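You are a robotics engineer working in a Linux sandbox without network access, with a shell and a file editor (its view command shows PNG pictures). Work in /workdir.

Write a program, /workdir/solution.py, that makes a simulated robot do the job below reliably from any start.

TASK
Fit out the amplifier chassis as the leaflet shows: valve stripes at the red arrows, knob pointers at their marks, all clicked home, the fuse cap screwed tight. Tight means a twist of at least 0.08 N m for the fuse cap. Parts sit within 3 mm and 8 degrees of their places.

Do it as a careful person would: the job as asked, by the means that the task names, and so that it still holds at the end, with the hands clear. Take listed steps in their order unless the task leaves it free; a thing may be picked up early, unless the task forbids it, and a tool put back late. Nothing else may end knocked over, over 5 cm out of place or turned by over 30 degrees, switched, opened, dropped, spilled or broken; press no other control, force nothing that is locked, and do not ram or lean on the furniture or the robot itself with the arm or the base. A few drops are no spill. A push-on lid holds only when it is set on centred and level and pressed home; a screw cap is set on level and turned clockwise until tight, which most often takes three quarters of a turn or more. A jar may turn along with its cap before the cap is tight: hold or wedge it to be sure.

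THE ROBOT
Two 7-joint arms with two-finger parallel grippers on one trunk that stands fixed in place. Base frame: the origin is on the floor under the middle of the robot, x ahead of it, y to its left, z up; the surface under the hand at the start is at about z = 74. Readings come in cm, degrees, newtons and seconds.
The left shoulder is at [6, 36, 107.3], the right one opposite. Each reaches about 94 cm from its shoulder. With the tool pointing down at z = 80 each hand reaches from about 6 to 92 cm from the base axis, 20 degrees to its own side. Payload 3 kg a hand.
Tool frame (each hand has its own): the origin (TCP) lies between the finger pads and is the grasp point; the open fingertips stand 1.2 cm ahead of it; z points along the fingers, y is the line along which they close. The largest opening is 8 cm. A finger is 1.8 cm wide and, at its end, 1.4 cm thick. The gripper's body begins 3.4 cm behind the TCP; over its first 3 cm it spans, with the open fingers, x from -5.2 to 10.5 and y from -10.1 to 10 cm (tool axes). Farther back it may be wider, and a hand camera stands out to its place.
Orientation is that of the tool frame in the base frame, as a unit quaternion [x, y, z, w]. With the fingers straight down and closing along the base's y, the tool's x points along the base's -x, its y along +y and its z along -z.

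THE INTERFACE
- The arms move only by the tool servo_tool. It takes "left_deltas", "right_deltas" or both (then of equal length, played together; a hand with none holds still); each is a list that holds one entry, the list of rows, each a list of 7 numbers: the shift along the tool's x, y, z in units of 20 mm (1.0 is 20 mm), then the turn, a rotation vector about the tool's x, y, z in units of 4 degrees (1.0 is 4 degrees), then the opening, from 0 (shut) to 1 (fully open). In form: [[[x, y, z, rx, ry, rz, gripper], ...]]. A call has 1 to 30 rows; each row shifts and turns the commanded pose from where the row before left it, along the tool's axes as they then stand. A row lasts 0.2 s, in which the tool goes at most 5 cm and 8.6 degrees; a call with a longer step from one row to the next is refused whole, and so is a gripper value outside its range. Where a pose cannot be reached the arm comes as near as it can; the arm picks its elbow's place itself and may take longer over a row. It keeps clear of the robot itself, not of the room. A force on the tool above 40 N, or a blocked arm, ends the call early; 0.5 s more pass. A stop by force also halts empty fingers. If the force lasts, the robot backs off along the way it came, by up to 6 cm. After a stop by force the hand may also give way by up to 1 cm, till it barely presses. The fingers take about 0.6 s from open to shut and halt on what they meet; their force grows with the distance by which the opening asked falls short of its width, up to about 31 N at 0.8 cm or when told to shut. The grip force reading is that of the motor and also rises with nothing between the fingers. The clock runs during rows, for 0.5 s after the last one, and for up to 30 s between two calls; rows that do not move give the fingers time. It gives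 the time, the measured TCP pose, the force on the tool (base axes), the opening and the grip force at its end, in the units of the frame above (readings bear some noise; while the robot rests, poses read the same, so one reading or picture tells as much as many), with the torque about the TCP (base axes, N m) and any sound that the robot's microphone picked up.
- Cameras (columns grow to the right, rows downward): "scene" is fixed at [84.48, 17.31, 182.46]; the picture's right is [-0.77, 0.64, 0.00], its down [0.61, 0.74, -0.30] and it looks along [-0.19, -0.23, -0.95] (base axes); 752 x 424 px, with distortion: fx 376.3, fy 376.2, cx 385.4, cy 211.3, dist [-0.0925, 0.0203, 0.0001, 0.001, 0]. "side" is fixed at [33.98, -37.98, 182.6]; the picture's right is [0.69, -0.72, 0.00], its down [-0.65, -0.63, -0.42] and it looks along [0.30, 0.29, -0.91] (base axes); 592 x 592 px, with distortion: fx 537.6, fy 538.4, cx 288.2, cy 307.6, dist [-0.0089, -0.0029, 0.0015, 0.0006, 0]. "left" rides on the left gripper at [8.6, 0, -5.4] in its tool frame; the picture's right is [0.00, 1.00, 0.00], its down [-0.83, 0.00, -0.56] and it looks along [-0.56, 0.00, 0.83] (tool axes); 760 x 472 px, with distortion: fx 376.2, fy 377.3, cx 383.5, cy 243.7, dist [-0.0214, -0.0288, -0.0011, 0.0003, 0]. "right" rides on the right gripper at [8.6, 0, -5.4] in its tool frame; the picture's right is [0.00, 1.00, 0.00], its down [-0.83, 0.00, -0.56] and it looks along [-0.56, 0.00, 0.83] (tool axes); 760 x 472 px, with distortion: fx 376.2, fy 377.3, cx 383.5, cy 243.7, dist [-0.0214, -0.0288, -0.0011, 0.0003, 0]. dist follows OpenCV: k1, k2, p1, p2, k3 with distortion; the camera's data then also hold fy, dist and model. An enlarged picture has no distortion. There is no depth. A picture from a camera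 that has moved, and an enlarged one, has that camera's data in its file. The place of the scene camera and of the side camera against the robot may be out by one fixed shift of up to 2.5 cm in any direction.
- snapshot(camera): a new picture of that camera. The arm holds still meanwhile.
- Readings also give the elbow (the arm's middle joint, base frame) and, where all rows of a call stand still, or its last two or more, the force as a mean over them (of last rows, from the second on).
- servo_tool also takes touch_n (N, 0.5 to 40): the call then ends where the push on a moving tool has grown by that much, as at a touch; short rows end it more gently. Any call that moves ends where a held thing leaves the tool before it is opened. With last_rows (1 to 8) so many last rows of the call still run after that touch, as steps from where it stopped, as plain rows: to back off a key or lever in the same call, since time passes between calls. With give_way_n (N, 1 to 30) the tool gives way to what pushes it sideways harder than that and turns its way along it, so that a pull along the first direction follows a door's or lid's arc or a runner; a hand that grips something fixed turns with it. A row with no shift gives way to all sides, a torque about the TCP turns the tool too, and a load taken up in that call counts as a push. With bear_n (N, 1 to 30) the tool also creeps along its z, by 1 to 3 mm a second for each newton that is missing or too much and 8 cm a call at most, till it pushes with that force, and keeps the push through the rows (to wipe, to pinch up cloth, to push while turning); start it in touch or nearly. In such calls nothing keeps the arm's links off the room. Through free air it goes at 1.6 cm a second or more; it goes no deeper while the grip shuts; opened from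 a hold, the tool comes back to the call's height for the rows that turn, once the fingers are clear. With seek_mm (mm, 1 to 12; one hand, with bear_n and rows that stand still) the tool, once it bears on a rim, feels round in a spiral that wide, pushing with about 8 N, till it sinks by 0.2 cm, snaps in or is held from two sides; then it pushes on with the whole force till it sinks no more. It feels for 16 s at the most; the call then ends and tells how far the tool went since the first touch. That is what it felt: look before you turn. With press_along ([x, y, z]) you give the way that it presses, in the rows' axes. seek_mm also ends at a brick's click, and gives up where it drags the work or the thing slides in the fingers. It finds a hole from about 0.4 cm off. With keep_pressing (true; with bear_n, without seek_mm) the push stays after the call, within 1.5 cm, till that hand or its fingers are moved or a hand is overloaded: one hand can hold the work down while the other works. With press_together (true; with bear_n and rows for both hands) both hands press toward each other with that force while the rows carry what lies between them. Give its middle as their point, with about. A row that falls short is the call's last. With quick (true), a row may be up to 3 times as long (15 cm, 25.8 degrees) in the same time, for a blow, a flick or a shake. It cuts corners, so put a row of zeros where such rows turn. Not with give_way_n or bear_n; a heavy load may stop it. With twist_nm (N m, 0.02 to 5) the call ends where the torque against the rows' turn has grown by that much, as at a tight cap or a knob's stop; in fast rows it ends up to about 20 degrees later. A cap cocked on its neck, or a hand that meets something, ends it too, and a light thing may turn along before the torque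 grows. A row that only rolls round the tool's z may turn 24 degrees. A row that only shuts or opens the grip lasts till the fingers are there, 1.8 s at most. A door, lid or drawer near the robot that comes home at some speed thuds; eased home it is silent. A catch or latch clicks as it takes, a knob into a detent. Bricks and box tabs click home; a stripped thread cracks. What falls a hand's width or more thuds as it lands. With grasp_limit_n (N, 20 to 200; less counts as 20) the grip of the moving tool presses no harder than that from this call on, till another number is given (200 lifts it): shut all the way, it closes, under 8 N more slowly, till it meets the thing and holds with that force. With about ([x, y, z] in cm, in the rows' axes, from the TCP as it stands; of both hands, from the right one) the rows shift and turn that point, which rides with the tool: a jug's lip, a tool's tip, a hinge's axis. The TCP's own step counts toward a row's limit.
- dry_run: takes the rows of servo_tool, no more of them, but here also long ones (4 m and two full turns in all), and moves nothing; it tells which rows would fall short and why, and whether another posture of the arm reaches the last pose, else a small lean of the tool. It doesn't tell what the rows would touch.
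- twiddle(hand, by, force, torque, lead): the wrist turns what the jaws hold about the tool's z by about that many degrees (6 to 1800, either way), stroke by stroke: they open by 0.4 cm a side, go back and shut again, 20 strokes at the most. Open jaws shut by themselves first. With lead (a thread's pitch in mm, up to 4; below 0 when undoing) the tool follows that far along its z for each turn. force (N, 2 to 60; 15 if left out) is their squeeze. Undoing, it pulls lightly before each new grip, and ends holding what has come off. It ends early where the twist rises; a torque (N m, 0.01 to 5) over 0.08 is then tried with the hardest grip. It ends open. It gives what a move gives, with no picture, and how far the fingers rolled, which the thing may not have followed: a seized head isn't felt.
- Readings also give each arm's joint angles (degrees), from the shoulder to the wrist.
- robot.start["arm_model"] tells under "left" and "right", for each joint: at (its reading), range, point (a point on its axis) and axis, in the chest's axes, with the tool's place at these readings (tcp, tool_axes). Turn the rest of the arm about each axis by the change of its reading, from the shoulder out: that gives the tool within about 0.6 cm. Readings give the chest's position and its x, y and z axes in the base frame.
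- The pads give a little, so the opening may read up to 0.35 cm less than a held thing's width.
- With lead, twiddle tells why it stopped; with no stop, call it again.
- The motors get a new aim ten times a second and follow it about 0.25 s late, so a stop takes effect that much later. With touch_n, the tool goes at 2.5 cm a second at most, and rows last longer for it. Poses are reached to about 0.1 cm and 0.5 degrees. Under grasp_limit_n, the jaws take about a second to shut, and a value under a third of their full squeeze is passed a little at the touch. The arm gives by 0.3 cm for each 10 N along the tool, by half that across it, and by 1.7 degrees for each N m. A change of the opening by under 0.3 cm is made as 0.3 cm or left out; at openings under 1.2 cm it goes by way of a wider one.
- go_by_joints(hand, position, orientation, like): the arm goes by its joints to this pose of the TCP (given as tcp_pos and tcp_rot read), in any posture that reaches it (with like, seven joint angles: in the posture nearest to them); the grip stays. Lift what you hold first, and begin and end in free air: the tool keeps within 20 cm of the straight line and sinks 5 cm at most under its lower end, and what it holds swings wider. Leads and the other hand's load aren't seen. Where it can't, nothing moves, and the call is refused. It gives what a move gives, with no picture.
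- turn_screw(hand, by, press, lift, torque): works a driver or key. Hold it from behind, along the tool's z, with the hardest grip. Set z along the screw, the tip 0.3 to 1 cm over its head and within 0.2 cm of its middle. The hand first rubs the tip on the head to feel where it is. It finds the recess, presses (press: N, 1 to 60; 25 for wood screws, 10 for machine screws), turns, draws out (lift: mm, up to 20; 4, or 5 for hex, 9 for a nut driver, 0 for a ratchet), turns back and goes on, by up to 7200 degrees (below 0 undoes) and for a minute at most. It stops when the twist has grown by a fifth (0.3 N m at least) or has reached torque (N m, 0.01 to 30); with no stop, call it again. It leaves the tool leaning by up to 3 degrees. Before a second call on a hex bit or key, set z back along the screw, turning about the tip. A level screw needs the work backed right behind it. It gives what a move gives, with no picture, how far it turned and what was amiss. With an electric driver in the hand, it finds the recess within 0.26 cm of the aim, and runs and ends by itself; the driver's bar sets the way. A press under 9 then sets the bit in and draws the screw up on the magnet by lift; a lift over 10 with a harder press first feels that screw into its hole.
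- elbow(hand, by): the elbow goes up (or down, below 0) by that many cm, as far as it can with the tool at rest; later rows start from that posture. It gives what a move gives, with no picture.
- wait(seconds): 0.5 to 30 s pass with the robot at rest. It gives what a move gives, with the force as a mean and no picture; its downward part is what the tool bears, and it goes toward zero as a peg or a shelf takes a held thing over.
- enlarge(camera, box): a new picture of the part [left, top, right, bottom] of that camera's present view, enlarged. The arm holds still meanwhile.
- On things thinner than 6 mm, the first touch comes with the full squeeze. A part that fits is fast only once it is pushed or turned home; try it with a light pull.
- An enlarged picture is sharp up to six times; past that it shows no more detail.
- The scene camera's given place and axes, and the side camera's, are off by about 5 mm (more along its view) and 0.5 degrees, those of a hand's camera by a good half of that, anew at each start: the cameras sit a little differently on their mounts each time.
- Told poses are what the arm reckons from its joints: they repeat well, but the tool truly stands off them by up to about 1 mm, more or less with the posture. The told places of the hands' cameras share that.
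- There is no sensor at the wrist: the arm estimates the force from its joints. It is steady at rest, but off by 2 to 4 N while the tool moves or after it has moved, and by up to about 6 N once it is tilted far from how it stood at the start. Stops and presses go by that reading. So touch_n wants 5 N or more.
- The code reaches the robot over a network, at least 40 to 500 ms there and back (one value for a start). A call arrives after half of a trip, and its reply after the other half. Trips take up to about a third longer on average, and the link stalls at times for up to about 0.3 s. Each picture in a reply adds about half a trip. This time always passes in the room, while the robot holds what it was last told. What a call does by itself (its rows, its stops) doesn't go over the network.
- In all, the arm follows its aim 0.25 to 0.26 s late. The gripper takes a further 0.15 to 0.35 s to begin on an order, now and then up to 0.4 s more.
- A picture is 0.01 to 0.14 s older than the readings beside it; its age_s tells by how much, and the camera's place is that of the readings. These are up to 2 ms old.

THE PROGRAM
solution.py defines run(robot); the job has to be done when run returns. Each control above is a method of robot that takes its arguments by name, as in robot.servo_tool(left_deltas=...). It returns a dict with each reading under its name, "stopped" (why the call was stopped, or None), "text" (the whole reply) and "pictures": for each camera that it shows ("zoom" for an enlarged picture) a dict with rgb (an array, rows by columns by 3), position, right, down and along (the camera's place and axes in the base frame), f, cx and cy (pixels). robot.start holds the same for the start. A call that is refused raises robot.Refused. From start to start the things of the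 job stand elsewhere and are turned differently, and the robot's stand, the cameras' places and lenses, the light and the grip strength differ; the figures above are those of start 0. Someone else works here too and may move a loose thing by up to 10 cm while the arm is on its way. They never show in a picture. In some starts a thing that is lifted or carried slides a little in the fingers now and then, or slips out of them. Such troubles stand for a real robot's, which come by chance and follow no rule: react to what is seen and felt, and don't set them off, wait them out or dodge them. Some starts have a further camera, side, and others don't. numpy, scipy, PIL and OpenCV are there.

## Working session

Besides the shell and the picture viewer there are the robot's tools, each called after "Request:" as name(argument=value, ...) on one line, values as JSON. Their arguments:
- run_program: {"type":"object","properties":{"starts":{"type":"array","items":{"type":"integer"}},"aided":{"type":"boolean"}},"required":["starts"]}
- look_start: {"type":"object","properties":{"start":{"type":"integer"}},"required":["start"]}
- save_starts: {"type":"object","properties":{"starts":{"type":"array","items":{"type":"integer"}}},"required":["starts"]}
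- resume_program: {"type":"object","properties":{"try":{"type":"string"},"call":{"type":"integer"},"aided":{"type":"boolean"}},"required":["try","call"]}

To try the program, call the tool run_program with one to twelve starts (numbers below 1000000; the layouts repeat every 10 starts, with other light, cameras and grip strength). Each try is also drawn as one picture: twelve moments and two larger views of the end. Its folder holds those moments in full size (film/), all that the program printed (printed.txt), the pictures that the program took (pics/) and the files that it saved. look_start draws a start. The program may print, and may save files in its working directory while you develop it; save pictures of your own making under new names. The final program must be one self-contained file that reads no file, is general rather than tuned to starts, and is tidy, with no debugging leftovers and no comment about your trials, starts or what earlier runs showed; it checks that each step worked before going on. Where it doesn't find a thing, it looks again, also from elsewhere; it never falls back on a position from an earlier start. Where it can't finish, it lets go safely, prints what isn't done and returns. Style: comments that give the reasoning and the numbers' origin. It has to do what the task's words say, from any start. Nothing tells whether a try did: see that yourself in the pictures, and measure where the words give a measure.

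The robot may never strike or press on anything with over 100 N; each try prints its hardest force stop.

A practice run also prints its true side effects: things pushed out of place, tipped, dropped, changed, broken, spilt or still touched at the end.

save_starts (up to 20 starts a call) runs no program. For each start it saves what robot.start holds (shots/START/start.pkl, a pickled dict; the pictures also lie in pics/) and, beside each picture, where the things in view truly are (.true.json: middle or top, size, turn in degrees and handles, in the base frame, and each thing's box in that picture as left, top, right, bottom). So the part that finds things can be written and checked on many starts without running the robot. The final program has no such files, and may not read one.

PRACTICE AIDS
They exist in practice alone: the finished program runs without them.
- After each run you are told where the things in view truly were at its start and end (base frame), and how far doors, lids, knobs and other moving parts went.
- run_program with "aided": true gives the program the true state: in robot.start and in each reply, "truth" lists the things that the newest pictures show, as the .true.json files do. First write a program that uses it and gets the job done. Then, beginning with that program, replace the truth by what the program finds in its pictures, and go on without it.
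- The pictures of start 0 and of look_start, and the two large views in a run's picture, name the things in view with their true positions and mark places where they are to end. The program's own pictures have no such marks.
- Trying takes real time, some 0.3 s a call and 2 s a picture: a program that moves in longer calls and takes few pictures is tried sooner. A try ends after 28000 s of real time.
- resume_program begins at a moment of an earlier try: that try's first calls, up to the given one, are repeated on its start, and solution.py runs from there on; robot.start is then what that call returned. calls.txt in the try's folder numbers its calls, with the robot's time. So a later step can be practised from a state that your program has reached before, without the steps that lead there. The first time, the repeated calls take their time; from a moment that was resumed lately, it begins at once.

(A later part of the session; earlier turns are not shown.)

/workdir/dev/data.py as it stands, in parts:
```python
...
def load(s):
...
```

```bash
cd /workdir; head -8 runs/015_start2/calls.txt | cut -c1-200; ls runs/015_start2/pics | head -8; ls runs/015_start2/pics | wc -l; cat runs/015_start2/pics/$(ls runs/015_start2/pics | grep zoom.json | head -1); du -sh runs; df -h /workdir | tail -1; python3 - <<'EOF'
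import json,glob
f=glob.glob('/workdir/shots/2/**/*scene*.true.json',recursive=True)[0]; d=json.load(open(f)); print(d.keys())
for t in d['things'] if 'things' in d else list(d.values())[0]: print(t)
EOF
```

```text
1 5.3 s servo_tool
2 8.4 s servo_tool
3 8.6 s enlarge
4 15.0 s servo_tool
5 15.2 s enlarge
6 19.0 s servo_tool
7 19.3 s enlarge
8 24.9 s servo_tool
000_left.json
000_left.png
000_right.json
000_right.png
000_scene.json
000_scene.png
000_side.json
000_side.png
650
{"position": [54.42, 15.91, 117.98], "right": [0.5008, 0.8656, -0.0025], "down": [0.7011, -0.404, 0.5876], "along": [0.5076, -0.296, -0.8091], "f": 313.4, "cx": 390.6, "cy": 245.9, "age_s": 0.079}912M	runs
/dev/vda        252G  2.5G   79G   4% /
dict_keys(['time_s', 'things'])
{'name': 'amplifier chassis', 'centre': [71.5, -1.0, 80.1], 'size': [32.0, 20.0, 10.6], 'yaw': -90.0, 'tilt': 0, 'foot_top_z': [74.8, 85.4], 'box': [286, 150, 440, 287]}
{'name': 'glass fuse', 'centre': [71.0, -40.0, 76.4], 'size': [0.6, 0.6, 3.2], 'yaw': -90.0, 'tilt': 0, 'foot_top_z': [74.8, 78.0]}
{'name': 'small valve', 'centre': [71.0, 36.0, 78.1], 'size': [2.0, 2.0, 5.7], 'yaw': -90.0, 'tilt': 0, 'foot_top_z': [75.3, 81.0], 'box': [245, 130, 257, 145]}
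{'name': 'screening can', 'centre': [75.6, -28.9, 76.2], 'size': [2.8, 2.8, 6.5], 'yaw': 172.0, 'tilt': 90, 'foot_top_z': [74.4, 78.0], 'box': [452, 259, 479, 287]}
{'name': 'small valve', 'centre': [71.0, 29.0, 78.1], 'size': [2.0, 2.0, 5.7], 'yaw': -90.0, 'tilt': 0, 'foot_top_z': [75.3, 81.0], 'box': [264, 144, 276, 159]}
{'name': 'screening can', 'centre': [85.4, -28.3, 76.2], 'size': [2.8, 2.8, 6.5], 'yaw': 10.0, 'tilt': 90, 'foot_top_z': [74.5, 77.9], 'box': [471, 229, 501, 250]}
{'name': 'small valve', 'centre': [62.7, 24.9, 75.8], 'size': [2.0, 2.0, 5.7], 'yaw': 131.0, 'tilt': 90, 'foot_top_z': [74.4, 77.2], 'box': [257, 177, 266, 199]}
{'name': 'screening can', 'centre': [81.5, -38.0, 78.0], 'size': [2.8, 2.8, 6.5], 'yaw': -90.0, 'tilt': 0, 'foot_top_z': [74.8, 81.3], 'box': [505, 264, 523, 283]}
{'name': 'output valve', 'centre': [80.0, 29.0, 79.7], 'size': [3.2, 3.2, 9.3], 'yaw': -65.0, 'tilt': 0, 'foot_top_z': [75.1, 84.4], 'box': [284, 112, 301, 137]}
{'name': 'output valve', 'centre': [71.8, 21.6, 77.5], 'size': [3.2, 3.2, 9.3], 'yaw': 107.0, 'tilt': 92, 'foot_top_z': [75.4, 79.6], 'box': [280, 150, 307, 182]}
{'name': 'rectifier valve', 'centre': [80.0, 36.0, 78.9], 'size': [3.2, 3.2, 7.7], 'yaw': -55.0, 'tilt': 0, 'foot_top_z': [75.1, 82.8], 'box': [265, 102, 282, 124]}
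{'name': 'filter capacitor', 'centre': [52.3, -21.1, 75.7], 'size': [3.5, 3.5, 5.8], 'yaw': 121.0, 'tilt': 90, 'foot_top_z': [74.0, 77.5], 'box': [373, 336, 388, 346]}
{'name': 'filter capacitor', 'centre': [66.6, -21.2, 76.6], 'size': [3.5, 3.5, 5.8], 'yaw': 93.0, 'tilt': 90, 'foot_top_z': [74.6, 78.5], 'box': [404, 269, 430, 297]}
{'name': 'red pointer knob', 'centre': [53.3, -33.5, 75.1], 'size': [2.3, 2.3, 1.8], 'yaw': 96.0, 'tilt': 90, 'foot_top_z': [73.5, 76.7], 'box': [421, 358, 433, 370]}
{'name': 'blue pointer knob', 'centre': [56.3, 19.8, 75.7], 'size': [2.3, 2.3, 1.8], 'yaw': 50.0, 'tilt': 0, 'foot_top_z': [74.8, 76.6], 'box': [255, 212, 265, 224]}
{'name': 'green pointer knob', 'centre': [60.7, 33.8, 75.7], 'size': [2.3, 2.3, 1.8], 'yaw': 27.0, 'tilt': 0, 'foot_top_z': [74.8, 76.6], 'box': [227, 170, 238, 181]}
```

```bash
cd /workdir && ls && wc -l src/*.py dev/*.py && cat src/10_base.py src/20_shapes.py src/25_things.py
```

```text
__pycache__
build.sh
dev
pics
runs
shots
solution.py
src
start0
tools_show.py
    99 src/10_base.py
   124 src/20_shapes.py
   153 src/25_things.py
   231 src/30_view.py
   404 src/40_bench.py
   167 src/50_arm.py
   245 src/60_plan.py
   134 src/70_scout.py
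   219 src/80_job.py
    55 dev/arm0.py
    64 dev/base.py
    39 dev/cal0.py
    24 dev/collect.py
    10 dev/data.py
    87 dev/devtail.py
    24 dev/env.py
    27 dev/io_.py
    16 dev/look.py
    42 dev/m_ch.py
    22 dev/m_ch2.py
    17 dev/m_ch3.py
    22 dev/m_f.py
    22 dev/m_p.py
    49 dev/meas.py
    18 dev/mont.py
    30 dev/plan_t.py
    47 dev/prof.py
    38 dev/prof2.py
    47 dev/prof3.py
    16 dev/t.py
    20 dev/t2.py
  2512 total
"""Fit out the valve amplifier chassis.

Lengths are in cm, angles in degrees, forces in N.  A pose is a 4 x 4 matrix in the base frame.
"""
import copy
import itertools
from dataclasses import dataclass
from functools import cached_property, lru_cache

import cv2
import numpy as np
from scipy import linalg, ndimage, sparse
from scipy.spatial.transform import Rotation

# ---------------------------------------------------------------------------------------------
# Geometry (most helpers take stacks of vectors or poses as well as single ones)
# ---------------------------------------------------------------------------------------------

UP = np.array([0.0, 0.0, 1.0])
DOWN = np.diag([-1.0, 1.0, -1.0])  # tool axes with the fingers down, closing along the base's y


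def norm(v):
    return np.linalg.norm(v, axis=-1)


def unit(v):
    return v / np.maximum(norm(v), 1e-9)[..., None]


def dot(a, b):
    return np.sum(a * b, axis=-1)


def wrap(degrees):
    return (degrees + 180.0) % 360.0 - 180.0


def heading(degrees):
    """The level unit vector at this angle from the base's x."""
    angle = np.radians(degrees)
    return np.stack([np.cos(angle), np.sin(angle), np.zeros_like(angle)], axis=-1)


def bearing(v):
    return np.degrees(np.arctan2(v[..., 1], v[..., 0]))


def angle_between(a, b):
    return np.degrees(np.arccos(np.clip(dot(unit(a), unit(b)), -1.0, 1.0)))


def turn(vector):
    """The rotation matrix of a rotation vector in degrees."""
    vector = np.asarray(vector, float)
    matrices = Rotation.from_rotvec(vector.reshape(-1, 3), degrees=True).as_matrix()
    return matrices.reshape(vector.shape + (3,))


def yawed(degrees):
    return turn(np.multiply.outer(degrees, UP))


def swing(a, b):
    """The rotation vector of the shortest turn from direction a to direction b."""
    axis = np.cross(a, b) + [1e-7, 0.0, 0.0]  # opposite directions need some axis too
    return unit(axis) * angle_between(a, b)[..., None]


def frame(axes=np.eye(3), place=np.zeros(3)):
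    axes, place = np.asarray(axes, float), np.asarray(place, float)
    pose = np.zeros(np.broadcast_shapes(axes.shape[:-2], place.shape[:-1]) + (4, 4))
    pose[..., :3, :3], pose[..., :3, 3], pose[..., 3, 3] = axes, place, 1.0
    return pose


def place_of(pose):
    return pose[..., :3, 3]


def axis_of(pose):
    return pose[..., :3, 2]


def shifted(pose, by):
    return frame(pose[..., :3, :3], place_of(pose) + by)


def carry(pose, points):
    """Points given in a pose's own frame, in the frame that the pose is given in."""
    return np.asarray(points) @ np.swapaxes(pose[..., :3, :3], -1, -2) + place_of(pose)[..., None, :]


def grid(*axes):
    return np.stack(np.meshgrid(*axes, indexing="ij"), axis=-1).reshape(-1, len(axes)).astype(float)


def corners(x, y, z):
    return grid(x, y, z)


# ---------------------------------------------------------------------------------------------
# Shapes.  Each one tells which edges and which coloured patches an eye at a given place sees.
# ---------------------------------------------------------------------------------------------

# Colours as (hue, its tolerance, least and most saturation, least and most lightness).  Hue and
# saturation are the angle and length of (log R/G, log B/G) after white balance; lightness is the
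# log of the brightness over that of the surroundings.  The limits hold nine tenths of each paint.
PAINTS = {"red": (0, 22, 0.35, 9, -9, 9), "orange": (-48, 15, 0.55, 9, -9, 9), "yellow": (-80, 15, 0.4, 9, -9, 9),
          "green": (-150, 25, 0.35, 9, -9, 9), "blue": (130, 17, 0.36, 9, -9, 9), "mat": (143, 18, 0.14, 0.4, -9, 9),
          "wood": (-57, 16, 0.24, 0.55, -9, 9), "grey": (0, 999, -9, 0.25, -9, 9), "dark": (0, 999, -9, 0.5, -9, -0.3),
          "cream": (0, 999, -9, 0.18, 0.2, 9), "mirror": (0, 999, -9, 0.42, -9, 9)}
COLOURS = list(PAINTS)


def circle(x, y, z, radius, count=16):
    """Points on a level circle, each with the direction of the edge there."""
    angles = (np.arange(count) + 0.5) * 360.0 / count
    return np.c_[[x, y, z] + radius * heading(angles), heading(angles + 90.0)]


def line(a, b, count=12):
    a, b = np.asarray(a, float), np.asarray(b, float)
    shares = (np.arange(count)[:, None] + 0.5) / count
    return np.c_[a + shares * (b - a), np.tile(unit(b - a), (count, 1))]


def rectangle(x, y, z, spacing=1.0):
    loop = [(x[0], y[0], z), (x[1], y[0], z), (x[1], y[1], z), (x[0], y[1], z)]
    return np.concatenate([line(a, b, max(3, int(norm(np.subtract(a, b)) / spacing)))
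                           for a, b in zip(loop, loop[1:] + loop[:1])])


class Flat:
    """A thing whose edges stay where they are for any eye above it."""

    def __init__(self, edges, paint=()):
        self.wire = np.concatenate(edges)
        self.length = 2 * norm(self.wire[:, :3]).max()
        self.colours = np.array([COLOURS.index(colour) for colour, spots in paint for _ in spots], int)
        self.spots = np.array([spot for _, spots in paint for spot in spots], float).reshape(-1, 3)

    def edges(self, eyes):
        wire = np.broadcast_to(self.wire, (len(eyes),) + self.wire.shape)
        return wire[..., :3], wire[..., 3:], np.ones(wire.shape[:2])

    def patches(self, eyes):
        spots = np.broadcast_to(self.spots, (len(eyes),) + self.spots.shape)
        return spots, self.colours, np.ones(spots.shape[:2])


class Turned:
    """A body of revolution.  Its frame is at its middle, with z towards the end that goes up.

    Heights are given from its foot.  solids and glass: (from, to, radius) of opaque and of clear
    cylinders; rings: (height, radius) of visible circles; dome: (height, radius) of the base of a
    round top; paint: (colour, from, to, radius) of a wall, or of a face where from equals to.
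    """

    def __init__(self, length, solids, rings, paint, glass=(), dome=None):
        self.length, self.dome = length, dome
        self.solids = list(solids)
        if dome:  # the cylinder inside the dome stands for it where it hides things
            self.solids.append((dome[0], (dome[0] + length) / 2, 0.86 * dome[1]))
        self.walls = np.array([(z, r, min(1.0, (z1 - z0) / 2.0)) for z0, z1, r in [*solids, *glass]
                               for z in np.linspace(z0, z1, 2 * int(3 + z1 - z0) + 1)[1::2]])
        self.rings = np.concatenate([circle(0, 0, z, r) for z, r in rings])
        spots = []
        for colour, z0, z1, r in paint:
            if z0 == z1:
                outward = UP if z0 > length / 2 else -UP
                spots += [(COLOURS.index(colour), *(r * side + z0 * UP), *outward, r * r)
                          for side in heading(np.array([45.0, 135.0, 225.0, 315.0]))]
            else:
                spots += [(COLOURS.index(colour), *(r * side + z * UP), *side, r * (z1 - z0) / 4)
                          for side in heading(np.array([-45.0, 0.0, 45.0])) for z in np.linspace(z0, z1, 7)[1::2]]
        self.spots = np.array(spots)

    def _facing(self, eyes):
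        """Work in a frame at the foot that is spun so that the eye lies over its +x."""
        eye = np.c_[norm(eyes[:, :2]), np.zeros(len(eyes)), eyes[:, 2] + self.length / 2]
        return eye[:, None], frame(yawed(bearing(eyes)), -UP * self.length / 2)

    def _in_sight(self, points, eye):
        """False where the line from a point to the eye runs through one of the solids."""
        ray = eye - points
        rise = np.where(np.abs(ray[..., 2]) < 1e-6, 1e-6, ray[..., 2])
        nearest = -dot(points[..., :2], ray[..., :2]) / np.maximum(dot(ray[..., :2], ray[..., :2]), 1e-9)
        clear = np.ones(ray.shape[:-1], bool)
        for z0, z1, radius in self.solids:
            a, b = (z0 + 0.02 - points[..., 2]) / rise, (z1 - 0.02 - points[..., 2]) / rise
            enter, leave = np.maximum(np.minimum(a, b), 0.0), np.maximum(a, b)
            share = np.clip(nearest, enter, np.maximum(enter, leave))[..., None]
            clear &= (leave <= enter) | (norm((points + share * ray)[..., :2]) > radius - 0.02)
        return clear

    def edges(self, eyes):
        eye, spun = self._facing(eyes)
        z, r, share = self.walls.T
        grazing = np.degrees(np.arccos(np.minimum(r / np.maximum(eye[..., 0], 1e-6), 1.0)))
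        foreshortened = share * unit(eye)[..., 0] * (grazing > 0)
        pieces = [(r[:, None] * heading(side * grazing) + np.outer(z, UP), UP, foreshortened) for side in (-1, 1)]
        pieces.append((self.rings[:, :3], self.rings[:, 3:], np.ones((len(eyes), len(self.rings)))))
        if self.dome:
            # Squeezed along z the dome is part of a unit sphere, whose outline is a circle.
            base, radius = self.dome
            stretch = np.array([radius, radius, self.length - base])
            sight = (eye - base * UP) / stretch
            far = norm(sight)[..., None]
            side = np.array([0.0, 1.0, 0.0])
            over = np.cross(sight / far, side)
            cos, sin = heading(np.linspace(20.0, 160.0, 8)).T[:2, :, None]
            rim = sight / far ** 2 + np.sqrt(1 - far ** -2.0) * (cos * side + sin * over)
            pieces.append((rim * stretch + base * UP, unit((cos * over - sin * side) * stretch), rim[..., 2] > 0))
        points, tangents = (np.concatenate([np.broadcast_to(p[k], p[2].shape + (3,)) for p in pieces], 1) for k in (0, 1))
        weights = np.concatenate([p[2] for p in pieces], 1) * self._in_sight(points, eye)
        return carry(spun, points), tangents @ np.swapaxes(spun[:, :3, :3], 1, 2), weights

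    def patches(self, eyes):
        eye, spun = self._facing(eyes)
        points, outward, area = self.spots[:, 1:4], self.spots[:, 4:7], self.spots[:, 7]
        weights = area * np.maximum(dot(unit(eye - points), outward), 0.0) * self._in_sight(points, eye)
        return carry(spun, points), self.spots[:, 0].astype(int), weights


# ---------------------------------------------------------------------------------------------
# The things of the job.  Their sizes were measured in close pictures from the hands' cameras.
# ---------------------------------------------------------------------------------------------

@dataclass(eq=False)
class Kind:
    name: str
    shape: Turned
    body: tuple              # (from, to, radius) of the stretches of its hull, from the foot up
    stations: tuple          # heights on its axis at which the fingers may take it
    sunk: float = 0.0        # how deep its foot lies under the top of the holder that it comes in
    mark: str = ""           # "stripe" or "pointer"; that lies on the +x side of the part's frame
    ink: int = 1             # 1 for a light mark, -1 for a dark one
    topsy: bool = False      # whether it can stand on its head

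    @property
    def length(self):
        return self.shape.length

    @property
    def radius(self):
        return max(radius for _, _, radius in self.body)

    @cached_property
    def skin(self):
        """Points all over its hull, closer together than the cells of a height map."""
        hoops = [(z, radius) for z0, z1, radius in self.body for z in np.linspace(z0, z1, 2 + int((z1 - z0) / 0.12))]
        hoops += [(z, r) for z0, z1, radius in self.body for z in (z0, z1) for r in np.arange(0.0, radius, 0.12)]
        return np.concatenate([circle(0, 0, z - self.length / 2, radius, 80)[:, :3] for z, radius in hoops])

    def foot(self, pose):
        return place_of(pose) - self.length / 2 * axis_of(pose)

    def hull(self, pose):
        """Points on hoops around it."""
        rims = [circle(0, 0, z - self.length / 2, radius, 12)[:, :3]
                for z0, z1, radius in self.body for z in np.linspace(z0, z1, 2 + int((z1 - z0) / 1.5))]
        return carry(pose, np.concatenate(rims))


def large_valve(name, length, colour):
    low, high = 3.1 + np.multiply([0.197, 0.745], length - 3.1)  # the mica discs at the ends of its anode
    dome = length - 0.58
    shape = Turned(length, solids=[(1.21, 3.09, 1.58), (low, high, 0.86)], glass=[(3.14, dome, 1.36)], dome=(dome, 1.36),
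                   rings=[(1.21, 1.58), (3.09, 1.58), (3.14, 1.36), (low, 1.25), (high, 1.25), (dome, 1.36)],
                   paint=[(colour, 1.21, 3.09, 1.58)])
    return Kind(name, shape, ((0.0, 1.2, 1.0), (1.2, 3.1, 1.58), (3.1, length, 1.38)),
                stations=(length - 1.5, length - 2.5, length / 2), sunk=0.9, mark="stripe")


def knob(name, colour, length=1.8, radius=1.13, bore=0.35, **more):
    shape = Turned(length, solids=[(0.0, length - 0.45, radius), (length - 0.45, length - 0.03, radius - 0.04)],
                   rings=[(0.0, bore), (0.0, radius), (length - 0.45, radius), (length - 0.03, radius - 0.04)],
                   paint=[(colour, length, length, 0.7), (colour.replace("cream", "grey"), 0.0, length - 0.2, radius)])
    return Kind(name, shape, ((0.0, length, radius),), stations=(length - 0.7, length - 0.3), topsy=True, **more)


OUTPUT_VALVE = large_valve("output valve", 9.3, "dark")
RECTIFIER = large_valve("rectifier valve", 7.7, "orange")
SMALL_VALVE = Kind("small valve",
                   Turned(5.7, solids=[(1.75, 4.46, 0.62)], glass=[(0.7, 5.3, 0.96)], dome=(5.3, 0.96),
                          rings=[(1.75, 0.9), (4.46, 0.9), (5.3, 0.96)], paint=[("mirror", 1.9, 4.3, 0.62)]),
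                   ((0.0, 0.7, 0.6), (0.7, 5.7, 0.98)), stations=(4.5, 3.7, 2.9), sunk=0.7)
CAN = Kind("screening can",
           Turned(6.5, solids=[(0.0, 6.5, 1.38)], paint=[("mirror", 0.5, 6.0, 1.38), ("mirror", 6.5, 6.5, 0.95)],
                  rings=[(0.0, 1.38), (0.0, 1.17), (6.17, 1.38), (6.5, 1.37), (6.5, 0.49)]),
           ((0.0, 6.5, 1.39),), stations=(5.3, 4.3, 3.3), topsy=True)
CAPACITOR = Kind("filter capacitor",
                 Turned(5.8, solids=[(0.06, 5.55, 1.74)], rings=[(0.06, 1.74), (4.64, 1.74), (5.15, 1.74), (5.8, 1.35)],
                        paint=[("blue", 0.3, 4.4, 1.74), ("yellow", 4.8, 5.0, 1.74)]),
                 ((0.0, 5.8, 1.75),), stations=(4.6, 3.8, 2.9), topsy=True)
FUSE = Kind("fuse",
            Turned(3.2, solids=[(2.7, 3.2, 0.3)], glass=[(1.3, 2.7, 0.28)],  # what shows over its block
                   rings=[(2.7, 0.3), (3.2, 0.3)], paint=[("mirror", 2.7, 3.2, 0.3)]),
            ((0.0, 3.2, 0.3),), stations=(3.0,), sunk=1.2)
FUSE_CAP = knob("fuse cap", "dark", length=2.15, radius=1.17, bore=0.8)
KNOBS = [knob(f"{name} knob", colour, mark="pointer", ink=ink) for name, colour, ink in
         [("red", "red", 1), ("blue", "blue", 1), ("green", "green", 1), ("yellow", "yellow", -1), ("white", "cream", -1)]]


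@dataclass(eq=False)
class Seat:
    kind: Kind
    spot: tuple              # on the chassis' top, in the chassis' frame
    mouth: float             # height over the top at which the part's foot first meets something
    depth: float             # height of its foot over the top when it is home
    facing: float = None     # where its mark has to point, from the chassis' x
    force: float = 28.0      # with which it is pressed in
    clicks: bool = True
    slack: float = 0.3       # how high over home it may stay, if it doesn't click

    def pose(self, chassis, foot=None, spin=None):
        """The part's pose when home, or with its foot at another height or with another spin."""
        height = (self.depth if foot is None else foot) + self.kind.length / 2
        return chassis @ frame(yawed((self.facing or 0.0) if spin is None else spin), [*self.spot, height])


# The chassis' frame is at the middle of its top, with x from the knobs to the large valves.
LARGE_SOCKETS = [(5.6, 12.5), (5.6, 6.0), (5.6, -0.5)]
SMALL_SOCKETS = [(-1.8, 12.5), (-1.8, 6.5), (-1.8, 0.5)]
CLAMPS = [(-1.8, -5.8), (-1.8, -12.4)]
SHAFTS = [(-7.3, 13.0 - 5.3 * k) for k in range(5)]
HOLDER = (-7.6, -13.5)
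FITTINGS = [(LARGE_SOCKETS, 1.75, 1.25), (SMALL_SOCKETS, 1.15, 0.85), (CLAMPS, 2.15, 1.5), (SHAFTS, 0.5, 1.45),
            ([HOLDER], 0.8, 2.2)]  # with their radii and heights
TRANSFORMER = ((2.8, 10.0), (-15.0, -6.5), (0.0, 6.1))

# The leaflet's steps, in its order.  Stripes face the arrows in front of the sockets; the knobs'
# marks lie behind them.
SEATS = [*(Seat(kind, spot, 1.24, 0.35, 180.0) for kind, spot in zip((OUTPUT_VALVE, OUTPUT_VALVE, RECTIFIER), LARGE_SOCKETS)),
         *(Seat(SMALL_VALVE, spot, 0.84, 0.35) for spot in SMALL_SOCKETS),
         *(Seat(CAN, spot, 6.05, 0.15) for spot in SMALL_SOCKETS),
         *(Seat(CAPACITOR, spot, 1.5, 0.1) for spot in CLAMPS),
         Seat(FUSE, HOLDER, 2.2, 0.1, force=10.0, clicks=False), Seat(FUSE_CAP, HOLDER, 3.3, 1.52, force=8.0, clicks=False, slack=0.6),
         *(Seat(kind, spot, 1.42, 0.4, 0.0) for kind, spot in zip(KNOBS, SHAFTS))]

CHASSIS = Flat([*(circle(*spot, 0.07, r) for spot in SHAFTS for r in (1.569, 1.248)),
                *(circle(*spot, 1.31, r) for spot in LARGE_SOCKETS for r in (1.686, 0.957)),
                *(circle(*spot, 0.91, r) for spot in SMALL_SOCKETS for r in (1.109, 0.647)),
                *(circle(*spot, 1.56, r) for spot in CLAMPS for r in (2.084, 1.847)),
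                line((-5.14, -15, 0.07), (-5.14, 15, 0.07), 20)])
CHASSIS_OUTLINE = Flat([rectangle((-10, 10), (-16, 16), 0.0), line((-5.14, -15, 0), (-5.14, 15, 0), 30),
                        *(circle(*spot, 0.0, 1.4, 8) for spot in SHAFTS),
                        *(circle(*spot, 1.24, 0.96, 8) for spot in LARGE_SOCKETS),
                        *(circle(*spot, 1.49, 1.85, 12) for spot in CLAMPS)])
CHASSIS_HEIGHT, MAT_HEIGHT, HOLDER_HEIGHT = 4.5, 0.8, 1.2


@dataclass(eq=False)
class Holder:
    """A wooden block with holes, in which parts come.  Its frame is at the middle of its top."""
    width: float
    length: float
    holes: tuple
    bore: float
    takes: tuple

    @cached_property
    def shape(self):
        x, y = self.width / 2, self.length / 2
        spots = grid([0.5 - x, x - 0.5], np.linspace(0.5 - y, y - 0.5, 8), [0.0])
        return Flat([rectangle((-x, x), (-y, y), 0.0, 0.5)], [("wood", spots)])


HOLDERS = [Holder(5.4, 21.0, (-7.0, 0.0, 7.0), 1.1, (OUTPUT_VALVE, RECTIFIER)),
           Holder(5.0, 21.0, (-7.0, 0.0, 7.0), 0.7, (SMALL_VALVE,)),
           Holder(3.6, 3.6, (0.0,), 0.4, (FUSE,))]

# An A3 sheet that leans back by 30 degrees; its frame is on the table under the middle of its foot.
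LEAFLET_CORNERS = np.array([(0.0, -21.0, 1.0), (0.0, 21.0, 1.0), (14.85, 21.0, 26.7), (14.85, -21.0, 26.7)])
LEAFLET = Flat([line(a, b, 30) for a, b in zip(LEAFLET_CORNERS, np.roll(LEAFLET_CORNERS, 1, 0))])
```

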